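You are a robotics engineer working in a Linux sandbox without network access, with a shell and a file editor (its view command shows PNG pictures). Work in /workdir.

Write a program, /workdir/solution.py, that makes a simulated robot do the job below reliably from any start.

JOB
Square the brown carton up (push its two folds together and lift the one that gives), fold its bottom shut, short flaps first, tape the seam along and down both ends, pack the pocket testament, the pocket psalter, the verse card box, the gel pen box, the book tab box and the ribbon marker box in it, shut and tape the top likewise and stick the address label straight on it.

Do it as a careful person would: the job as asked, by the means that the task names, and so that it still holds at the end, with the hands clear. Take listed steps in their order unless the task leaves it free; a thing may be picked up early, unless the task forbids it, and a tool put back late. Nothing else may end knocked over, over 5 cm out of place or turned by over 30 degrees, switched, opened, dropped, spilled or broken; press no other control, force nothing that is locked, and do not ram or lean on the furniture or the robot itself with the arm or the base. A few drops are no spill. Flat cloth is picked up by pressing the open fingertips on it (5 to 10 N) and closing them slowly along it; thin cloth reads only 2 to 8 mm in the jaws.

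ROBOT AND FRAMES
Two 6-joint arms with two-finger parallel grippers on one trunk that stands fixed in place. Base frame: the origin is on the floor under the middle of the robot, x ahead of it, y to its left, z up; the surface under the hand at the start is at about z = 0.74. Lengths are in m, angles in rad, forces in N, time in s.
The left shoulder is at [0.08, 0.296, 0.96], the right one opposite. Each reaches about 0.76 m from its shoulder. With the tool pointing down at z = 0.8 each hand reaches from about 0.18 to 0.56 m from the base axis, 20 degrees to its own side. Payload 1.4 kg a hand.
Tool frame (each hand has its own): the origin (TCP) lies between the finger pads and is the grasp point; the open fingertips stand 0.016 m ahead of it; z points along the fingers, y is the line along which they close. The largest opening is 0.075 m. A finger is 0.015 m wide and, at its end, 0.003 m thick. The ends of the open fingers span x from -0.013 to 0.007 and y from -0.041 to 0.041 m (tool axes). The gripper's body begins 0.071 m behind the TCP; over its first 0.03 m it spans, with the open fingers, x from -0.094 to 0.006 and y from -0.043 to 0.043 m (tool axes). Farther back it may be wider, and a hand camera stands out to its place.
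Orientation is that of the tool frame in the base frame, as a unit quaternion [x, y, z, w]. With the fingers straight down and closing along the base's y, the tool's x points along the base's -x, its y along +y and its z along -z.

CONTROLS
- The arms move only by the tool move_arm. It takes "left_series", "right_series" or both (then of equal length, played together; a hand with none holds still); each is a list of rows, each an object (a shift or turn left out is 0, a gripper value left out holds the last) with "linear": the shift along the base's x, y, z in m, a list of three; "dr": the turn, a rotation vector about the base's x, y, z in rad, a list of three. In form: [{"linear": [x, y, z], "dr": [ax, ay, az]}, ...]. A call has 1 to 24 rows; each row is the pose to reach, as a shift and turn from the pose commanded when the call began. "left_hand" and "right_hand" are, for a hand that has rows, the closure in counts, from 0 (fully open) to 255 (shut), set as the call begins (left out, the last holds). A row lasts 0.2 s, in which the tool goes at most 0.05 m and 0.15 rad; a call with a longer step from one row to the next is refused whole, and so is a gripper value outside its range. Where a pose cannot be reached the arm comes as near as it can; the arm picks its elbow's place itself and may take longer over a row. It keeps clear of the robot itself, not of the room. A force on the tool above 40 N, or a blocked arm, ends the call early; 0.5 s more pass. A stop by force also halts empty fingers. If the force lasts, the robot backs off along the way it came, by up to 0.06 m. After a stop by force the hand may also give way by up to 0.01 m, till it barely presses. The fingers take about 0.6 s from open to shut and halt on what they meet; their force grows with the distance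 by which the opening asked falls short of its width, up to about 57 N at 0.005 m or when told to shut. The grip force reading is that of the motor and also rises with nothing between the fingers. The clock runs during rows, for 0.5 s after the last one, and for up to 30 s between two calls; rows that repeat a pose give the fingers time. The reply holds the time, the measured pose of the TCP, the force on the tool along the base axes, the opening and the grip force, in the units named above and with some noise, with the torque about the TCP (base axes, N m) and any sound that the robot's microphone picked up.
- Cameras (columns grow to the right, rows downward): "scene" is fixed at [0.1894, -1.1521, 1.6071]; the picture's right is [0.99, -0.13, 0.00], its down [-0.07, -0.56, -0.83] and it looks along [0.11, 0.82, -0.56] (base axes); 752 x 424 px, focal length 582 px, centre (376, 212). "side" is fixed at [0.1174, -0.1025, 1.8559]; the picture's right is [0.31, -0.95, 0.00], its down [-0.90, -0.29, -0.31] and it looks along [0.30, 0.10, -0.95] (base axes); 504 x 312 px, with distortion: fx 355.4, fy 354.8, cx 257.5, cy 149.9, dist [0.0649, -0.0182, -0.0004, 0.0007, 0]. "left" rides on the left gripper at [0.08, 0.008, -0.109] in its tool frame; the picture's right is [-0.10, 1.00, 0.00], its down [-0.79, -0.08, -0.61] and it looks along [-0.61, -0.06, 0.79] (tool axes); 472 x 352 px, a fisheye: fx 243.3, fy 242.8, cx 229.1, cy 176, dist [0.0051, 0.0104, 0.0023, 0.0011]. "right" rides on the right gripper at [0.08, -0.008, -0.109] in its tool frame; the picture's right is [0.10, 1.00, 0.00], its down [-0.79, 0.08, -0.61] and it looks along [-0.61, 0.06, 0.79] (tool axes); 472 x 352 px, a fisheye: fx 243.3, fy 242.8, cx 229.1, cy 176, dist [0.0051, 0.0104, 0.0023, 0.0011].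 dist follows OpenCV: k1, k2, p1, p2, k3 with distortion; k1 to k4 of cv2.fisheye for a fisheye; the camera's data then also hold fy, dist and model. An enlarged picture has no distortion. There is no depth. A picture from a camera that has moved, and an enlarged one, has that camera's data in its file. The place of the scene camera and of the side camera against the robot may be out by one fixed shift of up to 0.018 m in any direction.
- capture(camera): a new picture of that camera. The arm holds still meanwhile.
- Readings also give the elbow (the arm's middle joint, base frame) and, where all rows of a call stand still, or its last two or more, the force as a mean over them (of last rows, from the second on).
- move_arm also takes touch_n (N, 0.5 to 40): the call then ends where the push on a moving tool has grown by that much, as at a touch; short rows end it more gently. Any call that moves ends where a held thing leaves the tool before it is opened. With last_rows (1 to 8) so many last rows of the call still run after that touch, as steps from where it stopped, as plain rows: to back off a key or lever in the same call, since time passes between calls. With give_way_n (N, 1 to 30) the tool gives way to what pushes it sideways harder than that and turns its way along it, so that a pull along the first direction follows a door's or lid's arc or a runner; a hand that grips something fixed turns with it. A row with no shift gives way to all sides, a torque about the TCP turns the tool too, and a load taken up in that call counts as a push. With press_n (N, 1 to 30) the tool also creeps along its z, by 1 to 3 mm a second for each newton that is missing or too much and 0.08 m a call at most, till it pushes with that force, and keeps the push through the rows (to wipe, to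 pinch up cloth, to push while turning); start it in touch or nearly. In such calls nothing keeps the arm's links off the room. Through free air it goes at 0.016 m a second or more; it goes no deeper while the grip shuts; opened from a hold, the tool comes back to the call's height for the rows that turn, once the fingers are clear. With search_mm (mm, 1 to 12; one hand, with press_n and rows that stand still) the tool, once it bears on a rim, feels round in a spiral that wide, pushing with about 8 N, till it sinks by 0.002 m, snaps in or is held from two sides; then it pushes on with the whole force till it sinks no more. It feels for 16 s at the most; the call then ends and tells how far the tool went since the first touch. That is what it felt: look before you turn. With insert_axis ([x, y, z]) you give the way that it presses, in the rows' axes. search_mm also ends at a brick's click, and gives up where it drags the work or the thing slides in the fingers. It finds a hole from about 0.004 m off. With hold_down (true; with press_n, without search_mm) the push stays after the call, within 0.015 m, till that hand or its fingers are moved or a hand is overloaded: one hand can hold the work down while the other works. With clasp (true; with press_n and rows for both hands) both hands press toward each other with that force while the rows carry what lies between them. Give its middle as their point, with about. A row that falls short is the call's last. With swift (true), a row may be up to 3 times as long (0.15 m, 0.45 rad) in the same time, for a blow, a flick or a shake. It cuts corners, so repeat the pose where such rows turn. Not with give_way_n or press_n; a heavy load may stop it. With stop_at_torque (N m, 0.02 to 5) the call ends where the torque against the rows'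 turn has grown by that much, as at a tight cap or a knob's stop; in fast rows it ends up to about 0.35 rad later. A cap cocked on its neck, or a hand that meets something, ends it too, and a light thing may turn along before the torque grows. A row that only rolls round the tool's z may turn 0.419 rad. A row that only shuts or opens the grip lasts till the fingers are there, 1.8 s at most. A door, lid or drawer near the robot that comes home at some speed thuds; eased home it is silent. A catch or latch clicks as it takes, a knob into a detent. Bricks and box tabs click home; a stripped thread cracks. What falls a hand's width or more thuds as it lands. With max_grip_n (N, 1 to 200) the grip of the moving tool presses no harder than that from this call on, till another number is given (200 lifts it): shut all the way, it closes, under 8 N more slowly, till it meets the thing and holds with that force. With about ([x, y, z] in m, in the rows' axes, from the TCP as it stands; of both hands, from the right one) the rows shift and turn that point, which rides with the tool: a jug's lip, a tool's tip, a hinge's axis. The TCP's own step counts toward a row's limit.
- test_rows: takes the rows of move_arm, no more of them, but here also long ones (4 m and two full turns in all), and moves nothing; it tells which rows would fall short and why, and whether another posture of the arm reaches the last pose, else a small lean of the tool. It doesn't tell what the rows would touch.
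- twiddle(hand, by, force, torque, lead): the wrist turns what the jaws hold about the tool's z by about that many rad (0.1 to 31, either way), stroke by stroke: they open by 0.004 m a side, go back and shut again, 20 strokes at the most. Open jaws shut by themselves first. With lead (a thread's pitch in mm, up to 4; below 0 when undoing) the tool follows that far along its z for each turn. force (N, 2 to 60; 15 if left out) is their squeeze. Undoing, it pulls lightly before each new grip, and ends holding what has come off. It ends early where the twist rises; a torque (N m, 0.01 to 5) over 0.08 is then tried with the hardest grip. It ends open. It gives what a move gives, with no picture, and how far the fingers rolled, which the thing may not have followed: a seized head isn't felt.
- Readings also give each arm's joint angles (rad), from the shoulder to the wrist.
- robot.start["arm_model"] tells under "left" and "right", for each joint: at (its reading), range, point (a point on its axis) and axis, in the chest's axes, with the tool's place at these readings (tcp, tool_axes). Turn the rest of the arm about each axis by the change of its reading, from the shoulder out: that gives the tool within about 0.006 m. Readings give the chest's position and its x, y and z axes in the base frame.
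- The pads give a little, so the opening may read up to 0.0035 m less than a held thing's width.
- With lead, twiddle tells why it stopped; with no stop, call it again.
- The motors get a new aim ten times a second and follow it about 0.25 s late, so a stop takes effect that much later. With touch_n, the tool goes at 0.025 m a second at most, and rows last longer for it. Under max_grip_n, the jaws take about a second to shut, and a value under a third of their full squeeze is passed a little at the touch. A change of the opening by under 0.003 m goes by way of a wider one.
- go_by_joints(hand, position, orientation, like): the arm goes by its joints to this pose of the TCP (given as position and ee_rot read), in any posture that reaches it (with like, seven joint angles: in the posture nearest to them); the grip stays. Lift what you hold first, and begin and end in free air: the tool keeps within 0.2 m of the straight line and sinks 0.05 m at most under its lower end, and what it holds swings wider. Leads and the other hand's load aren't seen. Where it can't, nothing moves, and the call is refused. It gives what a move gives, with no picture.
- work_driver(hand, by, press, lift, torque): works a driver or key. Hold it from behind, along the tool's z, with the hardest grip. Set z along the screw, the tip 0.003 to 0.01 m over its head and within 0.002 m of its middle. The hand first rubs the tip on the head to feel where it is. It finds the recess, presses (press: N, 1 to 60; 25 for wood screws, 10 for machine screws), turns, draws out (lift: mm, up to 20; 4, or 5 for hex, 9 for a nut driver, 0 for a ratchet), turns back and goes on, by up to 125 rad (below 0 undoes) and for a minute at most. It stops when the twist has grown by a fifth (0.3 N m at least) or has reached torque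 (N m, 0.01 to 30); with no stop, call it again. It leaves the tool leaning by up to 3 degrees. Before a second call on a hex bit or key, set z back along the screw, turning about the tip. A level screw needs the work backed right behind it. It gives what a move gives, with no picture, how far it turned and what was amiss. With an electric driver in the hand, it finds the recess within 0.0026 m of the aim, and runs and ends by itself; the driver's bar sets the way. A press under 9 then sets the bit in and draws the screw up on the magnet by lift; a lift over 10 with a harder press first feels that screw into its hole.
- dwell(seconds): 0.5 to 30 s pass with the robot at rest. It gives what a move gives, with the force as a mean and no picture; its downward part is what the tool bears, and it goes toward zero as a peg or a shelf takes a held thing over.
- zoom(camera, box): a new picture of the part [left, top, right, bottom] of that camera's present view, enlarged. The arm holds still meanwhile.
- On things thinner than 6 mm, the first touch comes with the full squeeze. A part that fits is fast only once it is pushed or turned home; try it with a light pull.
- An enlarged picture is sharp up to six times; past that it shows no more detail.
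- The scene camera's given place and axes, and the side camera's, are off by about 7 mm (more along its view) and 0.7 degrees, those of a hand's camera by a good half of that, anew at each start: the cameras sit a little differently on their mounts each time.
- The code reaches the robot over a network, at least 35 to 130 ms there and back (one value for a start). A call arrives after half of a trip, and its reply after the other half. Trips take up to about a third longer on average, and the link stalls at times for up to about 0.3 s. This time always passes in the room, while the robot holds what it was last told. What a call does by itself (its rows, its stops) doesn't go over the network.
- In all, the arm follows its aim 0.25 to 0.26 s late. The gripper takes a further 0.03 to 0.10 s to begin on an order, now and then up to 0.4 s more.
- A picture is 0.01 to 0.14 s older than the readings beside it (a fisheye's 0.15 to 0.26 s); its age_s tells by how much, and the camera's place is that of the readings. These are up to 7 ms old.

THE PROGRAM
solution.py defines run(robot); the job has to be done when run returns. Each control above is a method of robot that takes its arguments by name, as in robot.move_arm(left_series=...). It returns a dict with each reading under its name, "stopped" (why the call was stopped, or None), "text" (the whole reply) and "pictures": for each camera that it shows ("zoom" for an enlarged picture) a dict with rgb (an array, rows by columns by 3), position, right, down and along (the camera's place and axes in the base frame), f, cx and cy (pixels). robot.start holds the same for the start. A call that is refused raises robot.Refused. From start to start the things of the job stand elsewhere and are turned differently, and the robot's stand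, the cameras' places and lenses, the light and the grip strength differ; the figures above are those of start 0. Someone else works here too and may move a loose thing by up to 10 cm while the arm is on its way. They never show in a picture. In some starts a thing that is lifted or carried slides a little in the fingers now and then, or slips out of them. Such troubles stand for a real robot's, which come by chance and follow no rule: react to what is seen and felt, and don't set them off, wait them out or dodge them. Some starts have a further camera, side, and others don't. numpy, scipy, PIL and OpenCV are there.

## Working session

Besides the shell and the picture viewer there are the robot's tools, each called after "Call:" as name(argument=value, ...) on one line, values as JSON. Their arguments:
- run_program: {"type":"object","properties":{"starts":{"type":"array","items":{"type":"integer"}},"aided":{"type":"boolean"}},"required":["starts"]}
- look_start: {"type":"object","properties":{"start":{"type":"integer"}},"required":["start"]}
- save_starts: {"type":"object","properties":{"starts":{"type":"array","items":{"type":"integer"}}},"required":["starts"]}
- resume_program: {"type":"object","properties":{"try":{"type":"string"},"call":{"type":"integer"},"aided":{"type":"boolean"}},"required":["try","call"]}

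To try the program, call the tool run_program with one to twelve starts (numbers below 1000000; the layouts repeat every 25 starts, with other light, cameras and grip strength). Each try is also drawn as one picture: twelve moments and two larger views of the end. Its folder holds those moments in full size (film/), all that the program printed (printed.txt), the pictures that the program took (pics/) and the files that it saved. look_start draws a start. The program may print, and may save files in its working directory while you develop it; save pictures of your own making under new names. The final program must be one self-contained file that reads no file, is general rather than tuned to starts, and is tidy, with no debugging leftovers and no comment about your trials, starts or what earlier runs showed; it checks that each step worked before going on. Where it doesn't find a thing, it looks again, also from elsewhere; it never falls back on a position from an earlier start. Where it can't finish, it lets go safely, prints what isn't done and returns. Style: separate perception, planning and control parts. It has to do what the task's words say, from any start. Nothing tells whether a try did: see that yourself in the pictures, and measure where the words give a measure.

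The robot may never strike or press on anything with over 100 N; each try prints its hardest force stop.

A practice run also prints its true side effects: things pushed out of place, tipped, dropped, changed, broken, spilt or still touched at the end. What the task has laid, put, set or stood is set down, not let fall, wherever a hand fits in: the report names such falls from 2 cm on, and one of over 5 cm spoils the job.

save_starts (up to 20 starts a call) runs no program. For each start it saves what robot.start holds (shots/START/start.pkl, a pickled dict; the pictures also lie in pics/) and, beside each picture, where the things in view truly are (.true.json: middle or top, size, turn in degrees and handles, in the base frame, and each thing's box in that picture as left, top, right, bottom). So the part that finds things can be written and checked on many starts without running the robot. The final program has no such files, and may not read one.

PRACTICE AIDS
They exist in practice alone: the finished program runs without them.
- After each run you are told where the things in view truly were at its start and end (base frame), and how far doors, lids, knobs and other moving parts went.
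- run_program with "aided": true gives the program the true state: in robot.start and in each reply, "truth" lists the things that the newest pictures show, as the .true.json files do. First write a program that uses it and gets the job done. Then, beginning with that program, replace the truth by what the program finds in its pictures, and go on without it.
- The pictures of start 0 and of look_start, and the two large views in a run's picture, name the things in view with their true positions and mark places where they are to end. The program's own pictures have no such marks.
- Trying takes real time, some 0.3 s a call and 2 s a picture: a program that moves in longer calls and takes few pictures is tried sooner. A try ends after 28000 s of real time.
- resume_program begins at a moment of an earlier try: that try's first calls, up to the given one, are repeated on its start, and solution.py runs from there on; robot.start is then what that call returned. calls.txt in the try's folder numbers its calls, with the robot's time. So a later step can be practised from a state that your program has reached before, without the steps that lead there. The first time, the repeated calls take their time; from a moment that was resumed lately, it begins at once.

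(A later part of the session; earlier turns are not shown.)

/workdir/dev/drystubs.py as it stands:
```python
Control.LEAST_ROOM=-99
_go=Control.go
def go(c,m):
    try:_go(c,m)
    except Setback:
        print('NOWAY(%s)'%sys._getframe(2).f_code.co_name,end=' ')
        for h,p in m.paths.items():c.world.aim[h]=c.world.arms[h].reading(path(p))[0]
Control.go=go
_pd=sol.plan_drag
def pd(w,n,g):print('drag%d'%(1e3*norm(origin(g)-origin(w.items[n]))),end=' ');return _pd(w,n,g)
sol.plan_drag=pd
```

View /workdir/view/a.png

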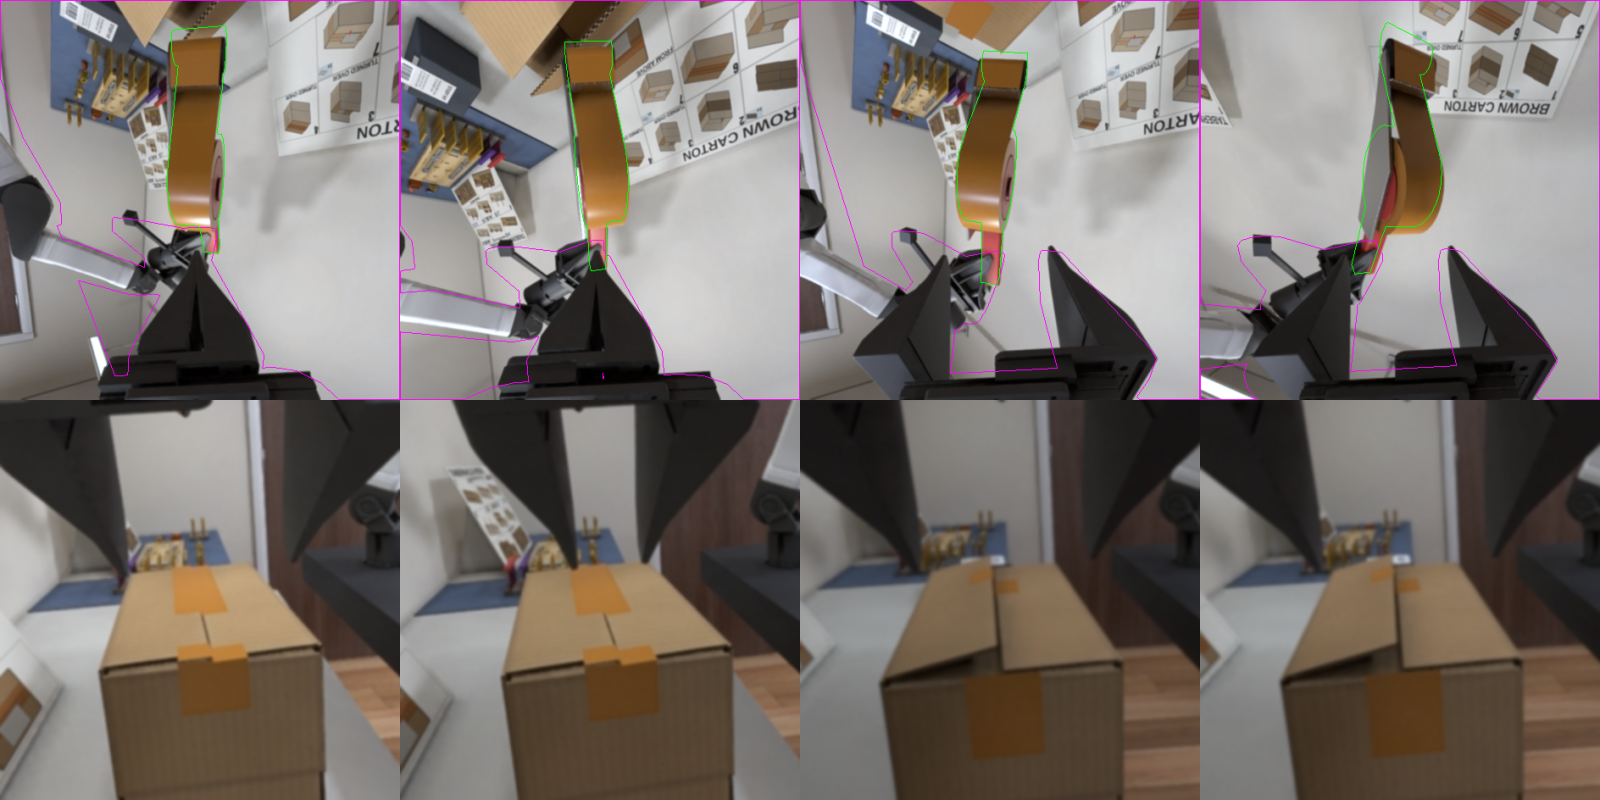

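```bash
cd /workdir && ls && wc -l src/*.py && cat dev/dry.py
```

```text
bak
dev
pics
runs
shots
solution.py
src
start0
tools
view
    30 src/00_head.py
   124 src/10_geometry.py
   141 src/20_arm.py
   180 src/30_things.py
   153 src/40_perception.py
   226 src/42_fitting.py
   191 src/45_scout.py
   201 src/50_planning.py
   253 src/52_plan_carton.py
   167 src/54_plan_tape.py
   176 src/56_plan_goods.py
   134 src/60_control.py
   304 src/70_job.py
  2280 total
"""dry N...: the whole job on an echoing robot with ideal perception, per layout"""
import sys,os,re;sys.path.insert(0,'/workdir/dev')
import sol,pickle,lay,fake,time
from sol import *
class Echo:
    Refused=RuntimeError
    def __init__(s): s.start=pickle.load(open('/workdir/shots/10/start.pkl','rb'));s.t=0;s.name=None
    def rep(s,aim={}):
        w=J.world;r=dict(s.start,stopped=None,text='',time=s.t)
        for h in HANDS:
            T=aim.get(h,w.aim[h]);r[h+'_position']=origin(T);r[h+'_ee_rot']=Rotation.from_matrix(T[:3,:3]).as_quat();r[h+'_gripper_width']=max(ITEMS[s.name][1] if s.name and h=='left' else .022 if len(w.packed)<6 or J.bare or w.hold is not None else 0,w.opening[h])
        return r
    def dwell(s,seconds): s.t+=seconds;return s.rep()
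    def move_arm(s,**k):
        w=J.world;a={}
        for h in HANDS:
            if h+'_series' in k:
                r=k[h+'_series'][-1];T=twist([0,0,0]+r['dr'])@w.aim[h];T[:3,3]=origin(w.aim[h])+r['linear'];a[h]=T;n=len(k[h+'_series'])
        s.t+=.5+.2*n;return s.rep(a)
class V:
    def disregard(s,x):return s
class Blind(Scout):
    n=0
    def glance(s,*a):s.n+=1;return V()
    def stayed(s,*a):s.n+=len(a[1]);return True
    def sights(s,*a):return True
    def calibrate(s):
        w=s.world;w.arms,w.carton,w.fixed=W.arms,W.carton,W.fixed
    def overview(s,names):s.world.items.update({n:W.items[n] for n in names})
    def find_item(s,n):s.control.robot.name=n;Scout.find_item(s,n)
def locate(v,model,g,*a):return {gun_solids:W.gun,label_solids:W.feeder if g[2,3]<.82 else g}.get(model,g),1
sol.Scout=Blind;sol.locate=locate;sol.search=lambda v,m,g,*a:g;sol.coverage=lambda *a:np.array([1,0]);sol.fit_carton=lambda v,g,*a:(g,1);sol.fit_hold=lambda v,t,g:(g,1);sol.taped_shares=lambda *a:{}
if os.path.exists('/workdir/dev/drystubs.py'):exec(open('/workdir/dev/drystubs.py').read())
_tune=Planner.tune;LIM=float(os.environ.get('LIM',0))
def tune(self,build,*a,**k):
    p=_tune(self,build,*a,**k);n=build.__qualname__.split('.')[0][5:]
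    if p.room<LIM and n not in('pick','put_gun') and (n,self.world.carton.tumbles)!=('take_gun',3):print(f'{n}{self.world.carton.tumbles}.'+re.sub(r'\[[^\]]*\]','',fake.explain(self,p.moves,p.room+.01,1)),end=' ')
    return p
Planner.tune=tune;Job.TRIES=1;sol.print=lambda x:print('<%s>'%x,end=' ')
for s in map(int,sys.argv[1:]):
    W=fake.world(s%25,s);R=Echo();J=Job(R);t=time.time();print(s,origin(W.carton.ground)[:2],end=' ')
    for st in J.steps():
        if not J.attempt(*st):pickle.dump(J.world,open(f'/tmp/dry{s}.pkl','wb'));break
    print(''.join('AB'[PILES[n]>0] for n in J.world.packed),flush=True)
```

```bash
cd /workdir && cat src/60_control.py src/70_job.py
```

```text
# ======================================================================================
# Control
# ======================================================================================

class Control:
    """Plays moves on the robot and keeps the latest readings."""

    ROWS = 24
    LEAST_ROOM = -0.7       # the covering balls are this much more cautious than need be

    def __init__(self, robot, world):
        self.robot, self.world = robot, world
        self.reply = robot.start
        self.heard = []
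        for hand in HANDS:
            world.aim[hand] = self.reading(hand)

    def reading(self, hand):
        return tool_reading(self.reply, hand)

    def tool(self, hand):
        """Where the tool truly is, as far as the readings tell."""
        return self.world.arms[hand].true(self.reading(hand))

    def tip(self, hand):
        return origin(self.tool(hand) @ inverse(FROM_TIP))

    def width(self, hand):
        return self.reply[f"{hand}_gripper_width"]

    def wait(self, seconds):
        self.reply = self.robot.dwell(seconds=seconds)

    def zoom(self, hand, box):
        self.wait(0.5)      # pictures lag behind the readings
        return self.robot.zoom(camera=hand, box=box)["pictures"]["zoom"]

    def play(self, *moves, **options):
        """Play moves one after the other; a stop or a row that falls short is a setback.

        Where a move ends on a surface, the later ones are shifted to where that is felt.
        """
        self.heard = []
        trim = {hand: np.zeros(3) for hand in HANDS}
        for move in moves:
            self.follow(replace(move, paths={h: shift(trim[h]) @ poses for h, poses in move.paths.items()}), options)
            for hand, (point, spot, normal) in move.feel.items():
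                off = place(self.tool(hand), [point])[0] - spot
                require(abs(off @ normal) < 0.033, f"the {hand} hand has found no surface to press on")
                trim[hand] += (off - trim[hand]) @ normal * normal

    def follow(self, move, options):
        arms, aim = self.world.arms, self.world.aim
        spin = min(0.13, 0.04 + 3 * move.step)
        true = subdivide({hand: path(self.world.tool(hand), poses)
                          for hand, poses in move.paths.items()}, move.step, spin)
        rows = subdivide({hand: path(aim[hand], arms[hand].reading(poses[1:]))
                          for hand, poses in true.items()}, 0.048, 0.145)
        rows = {hand: path(poses[1:], *[poses[-1]] * move.rest) for hand, poses in rows.items()}
        self.world.opening.update(move.opening)
        closures = {f"{hand}_hand": int(round(255 * (1 - opening / FULL_OPENING)))
                    for hand, opening in move.opening.items()}
        for first in range(0, max(map(len, rows.values())), self.ROWS):
            batch = {hand: poses[first:first + self.ROWS] for hand, poses in rows.items()}
            self.send(batch, {**closures, **options})

    def send(self, rows, options):
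        series = {}
        for hand, poses in rows.items():
            steps = zip(*difference(self.world.aim[hand], poses))
            series[f"{hand}_series"] = [{"linear": move.tolist(), "dr": spin.tolist()}
                                        for move, spin in steps]
        try:
            self.reply = self.robot.move_arm(**series, **options)
        except self.robot.Refused as refusal:
            raise Setback(refusal) from refusal
        lines = self.reply["text"].splitlines()
        for line in lines:
            if line.startswith("heard:"):
                self.heard += line[len("heard:"):].replace(",", " ").split()
        trouble = self.reply["stopped"] or next((l for l in lines if "out of reach" in l), None)
        for hand, poses in rows.items():
            self.world.aim[hand] = self.reading(hand) if trouble else poses[-1]
        if trouble:
            raise Setback(trouble)

    def grip(self, hand, force=200):
        """Shut the fingers with at most that force; gives the width of what they hold."""
        still = Move({hand: self.world.tool(hand)}, rest=5, opening={hand: 0.0})
        self.play(still, max_grip_n=force)
        self.world.opening[hand] = self.width(hand)
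        return self.width(hand)

    def grasp(self, hand, force, width):
        """Grip a thing of that width; if it is missed, open again."""
        if abs(self.grip(hand, force) - width) > 0.006:
            self.release(hand, min(width + 0.03, FULL_OPENING))
            raise Setback("the fingers have missed")

    def release(self, hand, opening):
        self.world.load.pop(hand, None)
        self.play(Move({hand: self.world.tool(hand)}, rest=2, opening={hand: opening}), max_grip_n=200)

    def go(self, move):
        """Bring the hands to the poses of a move, one after the other, through free air."""
        waiting = list(move.paths)
        for rounds_left in (1, 0):
            for hand in list(waiting):
                own = move.of(hand)
                way = Planner(self.world).route(hand, path(own.paths[hand])[0], own.opening.get(hand, 0))
                if way is not None:
                    self.play(Move({hand: way}, 0.048, opening=own.opening))
                    waiting.remove(hand)
            require(not waiting or (rounds_left and len(waiting) < len(move.paths)), "a hand has no free way")

    def begin(self, plan):
        """Go to the start of a manoeuvre; gives its other moves."""
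        require(plan.room > self.LEAST_ROOM, "there is no room for the hands")
        moves = dict(plan.moves)
        self.go(moves.pop("hover"))
        return moves

    def stand_back(self, *hands):
        for hand in hands or HANDS:
            self.begin(plan_stand_back(self.world, hand))

    def withdraw(self):
        """After a setback, draw each hand that is near something back and up."""
        for hand in HANDS:
            tool = self.world.tool(hand)
            if Planner(self.world).clearance(hand) < 0.03:
                back = tool @ at(z=0 if hand in self.world.load else -0.03)
                with suppress(Setback):
                    self.play(Move({hand: at(z=[0.01, 0.07]) @ back}, 0.015))
# ======================================================================================
# The job
# ======================================================================================

SWIVEL_GRIP = 12        # so light that the gun's handle turns between the pads
LIGHT_GRIP = 20


class Job:
    """The steps of the job. Each does what is left of it, so that it can be tried again."""

    TRIES = 5

    def __init__(self, robot):
        self.world = World()
        self.control = Control(robot, self.world)
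        self.scout = Scout(self.control)
        self.setbacks = 0               # in the present step
        self.views = []                 # of the carton, after the latest work on it
        self.bare = set()               # the parts of the upper end that still need tape
        self.item = None                # the name of the item that is being packed
        self.item_grip = None           # the left tool in the frame of the item that it holds
        self.way_back = None            # the moves that lead to where the held thing was taken from

    def steps(self):
        goods = [("pack the goods", self.pack)] * len(ITEMS)
        return [("find the things", self.scout.survey), ("square the carton", self.square),
                ("stand it bottom up", partial(self.tumble, 1)), ("fold the bottom", self.fold),
                ("tape the bottom", self.tape), ("stand it upright", partial(self.tumble, 3)), *goods,
                ("fold the top", self.fold), ("tape the top", self.tape), ("stick the label on", self.label)]

    def attempt(self, name, step):
        """Whether the step has worked, at once or after some setbacks."""
        for self.setbacks in range(self.TRIES):
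            try:
                step()
                return True
            except Setback as setback:
                print(f"{name}: {setback}")
                self.recover()
        return False

    def recover(self):
        """After a setback, note what has slipped out of the fingers, and get clear."""
        world, control = self.world, self.control
        control.wait(1)
        for hand in [hand for hand in world.load if control.width(hand) < 0.01]:
            x, y, _ = place(control.tool(hand), all_corners(world.load[hand])).mean(0)
            if hand == "left":
                world.items[self.item], self.item_grip, self.way_back = on_table(x, y), None, None
            else:
                world.gun = on_table(x, y, heading(world.gun_home)) @ at(0.14, -0.05, GUN_HALF_WIDTH)
                world.hold = None
            with suppress(Setback):
                control.release(hand, FULL_OPENING)
        control.withdraw()

    def approach(self, find, planner, solids):
        """Go to a manoeuvre's start, anew if the thing was moved meanwhile; gives plan and moves."""
        plan = planner(self.world)
        moves = self.control.begin(plan)
        if not self.scout.stayed(solids, plan.moves["hover"].paths):
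            find()
            plan = planner(self.world)
            moves = self.control.begin(plan)
        return plan, moves

    def give_up(self):
        """Put down what the hands hold, and take them away."""
        with suppress(Setback):
            if self.world.hold is not None:
                self.put_gun()
            if self.way_back:
                over, down = self.way_back
                self.control.go(over)
                self.control.play(down)
                self.control.release(*down.paths, FULL_OPENING)
                self.control.play(over)
        with suppress(Setback):
            if self.world.carton:
                self.control.stand_back()

    # ---- the carton ----

    def approach_carton(self, planner):
        return self.approach(self.scout.find_carton, planner, self.world.carton.solids())

    @contextmanager
    def watching(self, wanted, *others):
        """Whatever comes of the work on the carton, see afterwards in which state it is."""
        before = self.world.carton
        try:
            yield
            self.world.carton = wanted
        except Setback as setback:
            print(setback)
            self.recover()
        self.views = self.scout.find_carton(wanted, before, *others)

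    def square(self):
        world, control = self.world, self.control
        if world.carton.wall < 12:
            _, moves = self.approach_carton(partial(plan_crack, most=min(30 + 2 * self.setbacks, 35)))
            with self.watching(replace(world.carton, wall=23)):
                control.play(*moves.values())
            require(world.carton.wall >= 12, "the fold has not given")
        plan, moves = self.approach_carton(plan_raise)
        x, y, _ = origin(world.carton.ground)
        with self.watching(*(Carton(on_table(x, y - plan.values["slide"]), wall=a) for a in (85, 55))):
            control.play(*moves.values())
        require(world.carton.wall > 77, "the walls have sprung back")

    def carry(self, tumbles):
        world = self.world
        plan, moves = self.approach_carton(partial(plan_carry, tumbles=tumbles))
        ground = on_table(*(plan.values[key] for key in ("x", "y", "yaw")))
        wanted = replace(world.carton, ground=ground, tumbles=world.carton.tumbles + tumbles, wall=90)
        with self.watching(wanted):
            self.control.play(*moves.values())
        require(world.carton.tumbles == wanted.tumbles, "the carton has not turned")

    def tumble(self, tumbles):
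        while self.world.carton.tumbles < tumbles:
            self.carry(1)

    def seat(self):
        """Bring the carton back to the work place if it has wandered off."""
        if not self.world.load and not at_work_place(self.world):
            self.carry(0)

    def fold(self):
        world, control = self.world, self.control
        self.seat()
        long_flaps_up = max(world.carton.upper_flaps[:2]) < 25
        moves = self.approach_carton(plan_short_flaps)[1] if long_flaps_up else {}
        unpin = moves.pop("unpin", None)
        states = [world.carton.with_upper_flaps(near, far, 86, 86) for near in (ROOF, 0) for far in (ROOF, 0)]
        with self.watching(*states):
            control.play(*moves.values())
            world.carton = states[-1]
            hover, *moves = plan_long_flaps(world).moves.values()
            if unpin:
                control.go(hover.of("left"))
                control.play(*(replace(move.of("left"), rest=0) for move in moves[:3]), unpin)
                control.go(hover.of("right"))
                control.play(*(move.of("right") for move in moves[:3]), *moves[3:])
            else:
                control.go(hover)
                control.play(*moves)
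        require(min(world.carton.upper_flaps) > 25, "a flap still stands up")
        self.bare = {"left end", "seam", "right end"}

    # ---- the tape ----

    def tape(self):
        world, scout = self.world, self.scout
        if world.hold is None and (self.bare or not self.gun_is_home()):
            self.seat()
            self.take_gun()
        if "right end" in self.bare or (self.bare and not self.flaps_are_held()):
            self.lay(plan_tack)
            self.bare.discard("right end")
        if self.bare:
            self.lay(plan_strip)
            self.bare = scout.bare_parts(self.views)
        if not self.bare:
            if world.hold is not None:
                self.put_gun()
            views = scout.find_carton()
            views.append(scout.look("right", origin(world.carton.mouth @ at(y=-END_WALL)), 0.12, 0.3, 58, 42))
            self.bare = scout.bare_parts(views) - {"left end"}
        require(not self.bare, f"no tape is seen on: {', '.join(self.bare)}")
        require(self.gun_is_home(), "the tape gun is not back in its place")

    def gun_is_home(self):
        offset = inverse(self.world.gun_home @ shift(GUN_BALANCE)) @ self.world.gun @ shift(GUN_BALANCE)
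        return norm(origin(offset)) < 0.035 and abs(heading(offset)) < 20

    def take_gun(self):
        world, control, scout = self.world, self.control, self.scout
        left_at_home = self.gun_is_home()
        scout.find_gun()
        _, moves = self.approach(scout.find_gun, plan_take_gun, gun_solids(world.gun))
        if left_at_home and not self.gun_is_home():
            world.gun_home = world.gun      # someone else has given it a new place
        control.play(moves["lower"])
        control.grasp("right", SWIVEL_GRIP, GUN_HANDLE_THICKNESS)
        world.hold_gun((work_pitch(world) - 4, 0, 0))
        control.play(moves["swivel"])
        control.grip("right")
        control.play(moves["lift"])

    def lay(self, planner):
        world, control = self.world, self.control
        self.scout.find_hold()
        control.stand_back("right")
        plan, moves = self.approach_carton(planner)
        states = [world.carton.with_upper_flaps(near, far, 90, 90) for near in (90, 75) for far in (90, 75)]
        with self.watching(*states):
            control.play(moves.pop("hold"))
            world.carton = states[0]
            control.go(moves["near"])
            control.play(*moves.values(), plan.moves["hover"])
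            control.play(*control.begin(plan_strip_end(world)).values())
        require(world.hold is not None, "the tape gun has slipped out of the hand")
        require(self.flaps_are_held(), "the tape does not hold the flaps")

    def flaps_are_held(self):
        return min(self.world.carton.upper_flaps[:2]) > 85

    def put_gun(self):
        world, control = self.world, self.control
        self.scout.find_hold()
        control.stand_back("left")
        moves = control.begin(plan_put_gun(world))
        control.play(moves["land"])
        control.grip("right", SWIVEL_GRIP)
        control.play(moves["swivel"])
        control.release("right", 0.05)
        world.gun, world.hold = world.gun_home, None
        control.play(moves["free"])
        self.scout.find_gun()

    # ---- the goods and the label ----

    def pack(self):
        world, control, scout = self.world, self.control, self.scout
        if self.item is None:
            self.seat()
            self.item = next_item(world)
        elif self.item_grip is None:
            scout.find_carton()
            scout.find_packed(self.item)
        name = self.item
        if name not in world.packed:
            if self.item_grip is None:
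                self.draw_near(name)
                self.pick(name)
            plan, berth = plan_stow(world, name, self.item_grip)
            moves = control.begin(plan)
            control.play(moves["enter"], moves["land"])
            control.release("left", moves["free"].opening["left"])
            self.item_grip = self.way_back = None
            world.items[name] = world.carton.ground @ at(y=0.25)        # until it is seen inside
            control.play(moves["free"])
            require(scout.find_packed(name, berth), f"the {name} is not to be seen in the carton")
            scout.find_carton()
        self.item = None

    def draw_near(self, name):
        world, control = self.world, self.control
        self.scout.find_item(name)
        for _ in range(4):
            if within_reach(world, name):
                return
            goal = drag_goal(world, name)
            require(goal is not None, f"there is no way to bring the {name} within reach")
            control.play(*control.begin(plan_drag(world, name, goal)).values())
            world.items[name] = goal
            self.scout.find_item(name)

    def pick(self, name):
        world, control = self.world, self.control
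        control.begin(plan_pick(world, name))
        require(self.scout.sights(name), f"the {name} is no longer where it was")
        plan = plan_pick(world, name)
        over, down = Move(plan.moves["hover"].paths), control.begin(plan)["lower"]
        control.play(down)
        control.grasp("left", LIGHT_GRIP, ITEMS[name][1])
        self.item_grip, self.way_back = item_grip(name, plan.values["pitch"], 0), (over, down)
        del world.items[name]
        world.load["left"] = item_solids(name, inverse(self.item_grip))
        control.play(over)

    def label(self):
        world, control, scout = self.world, self.control, self.scout
        self.seat()
        scout.find_label()
        plan, moves = self.approach(scout.find_label, plan_peel, label_solids(world.feeder))
        control.play(moves["enter"])
        control.grip("right", LIGHT_GRIP)
        control.play(moves["peel"])
        *laying, away, dab, free = control.begin(plan_label(world, plan.values["yaw"])).values()
        scout.stayed(label_solids(world.tool("right") @ at(z=0.04)), ["left", "right"])
        control.play(laying[0])
        scout.stayed(label_solids(world.tool("right") @ at(z=0.04)), ["left", "right"])
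        control.play(*laying[1:])
        control.go(away)
        control.play(dab, free)
        scout.find_carton()
        scout.label_on_carton()


def run(robot):
    job = Job(robot)
    steps = job.steps()
    while steps and job.attempt(*steps[0]):
        del steps[0]
    if not steps:
        print("The carton is packed, taped and labelled.")
        return
    job.give_up()
    print("Not done: " + "; ".join(dict.fromkeys(name for name, _ in steps)))
    print("Not packed: " + (", ".join(name for name in ITEMS if name not in job.world.packed) or "nothing"))
```

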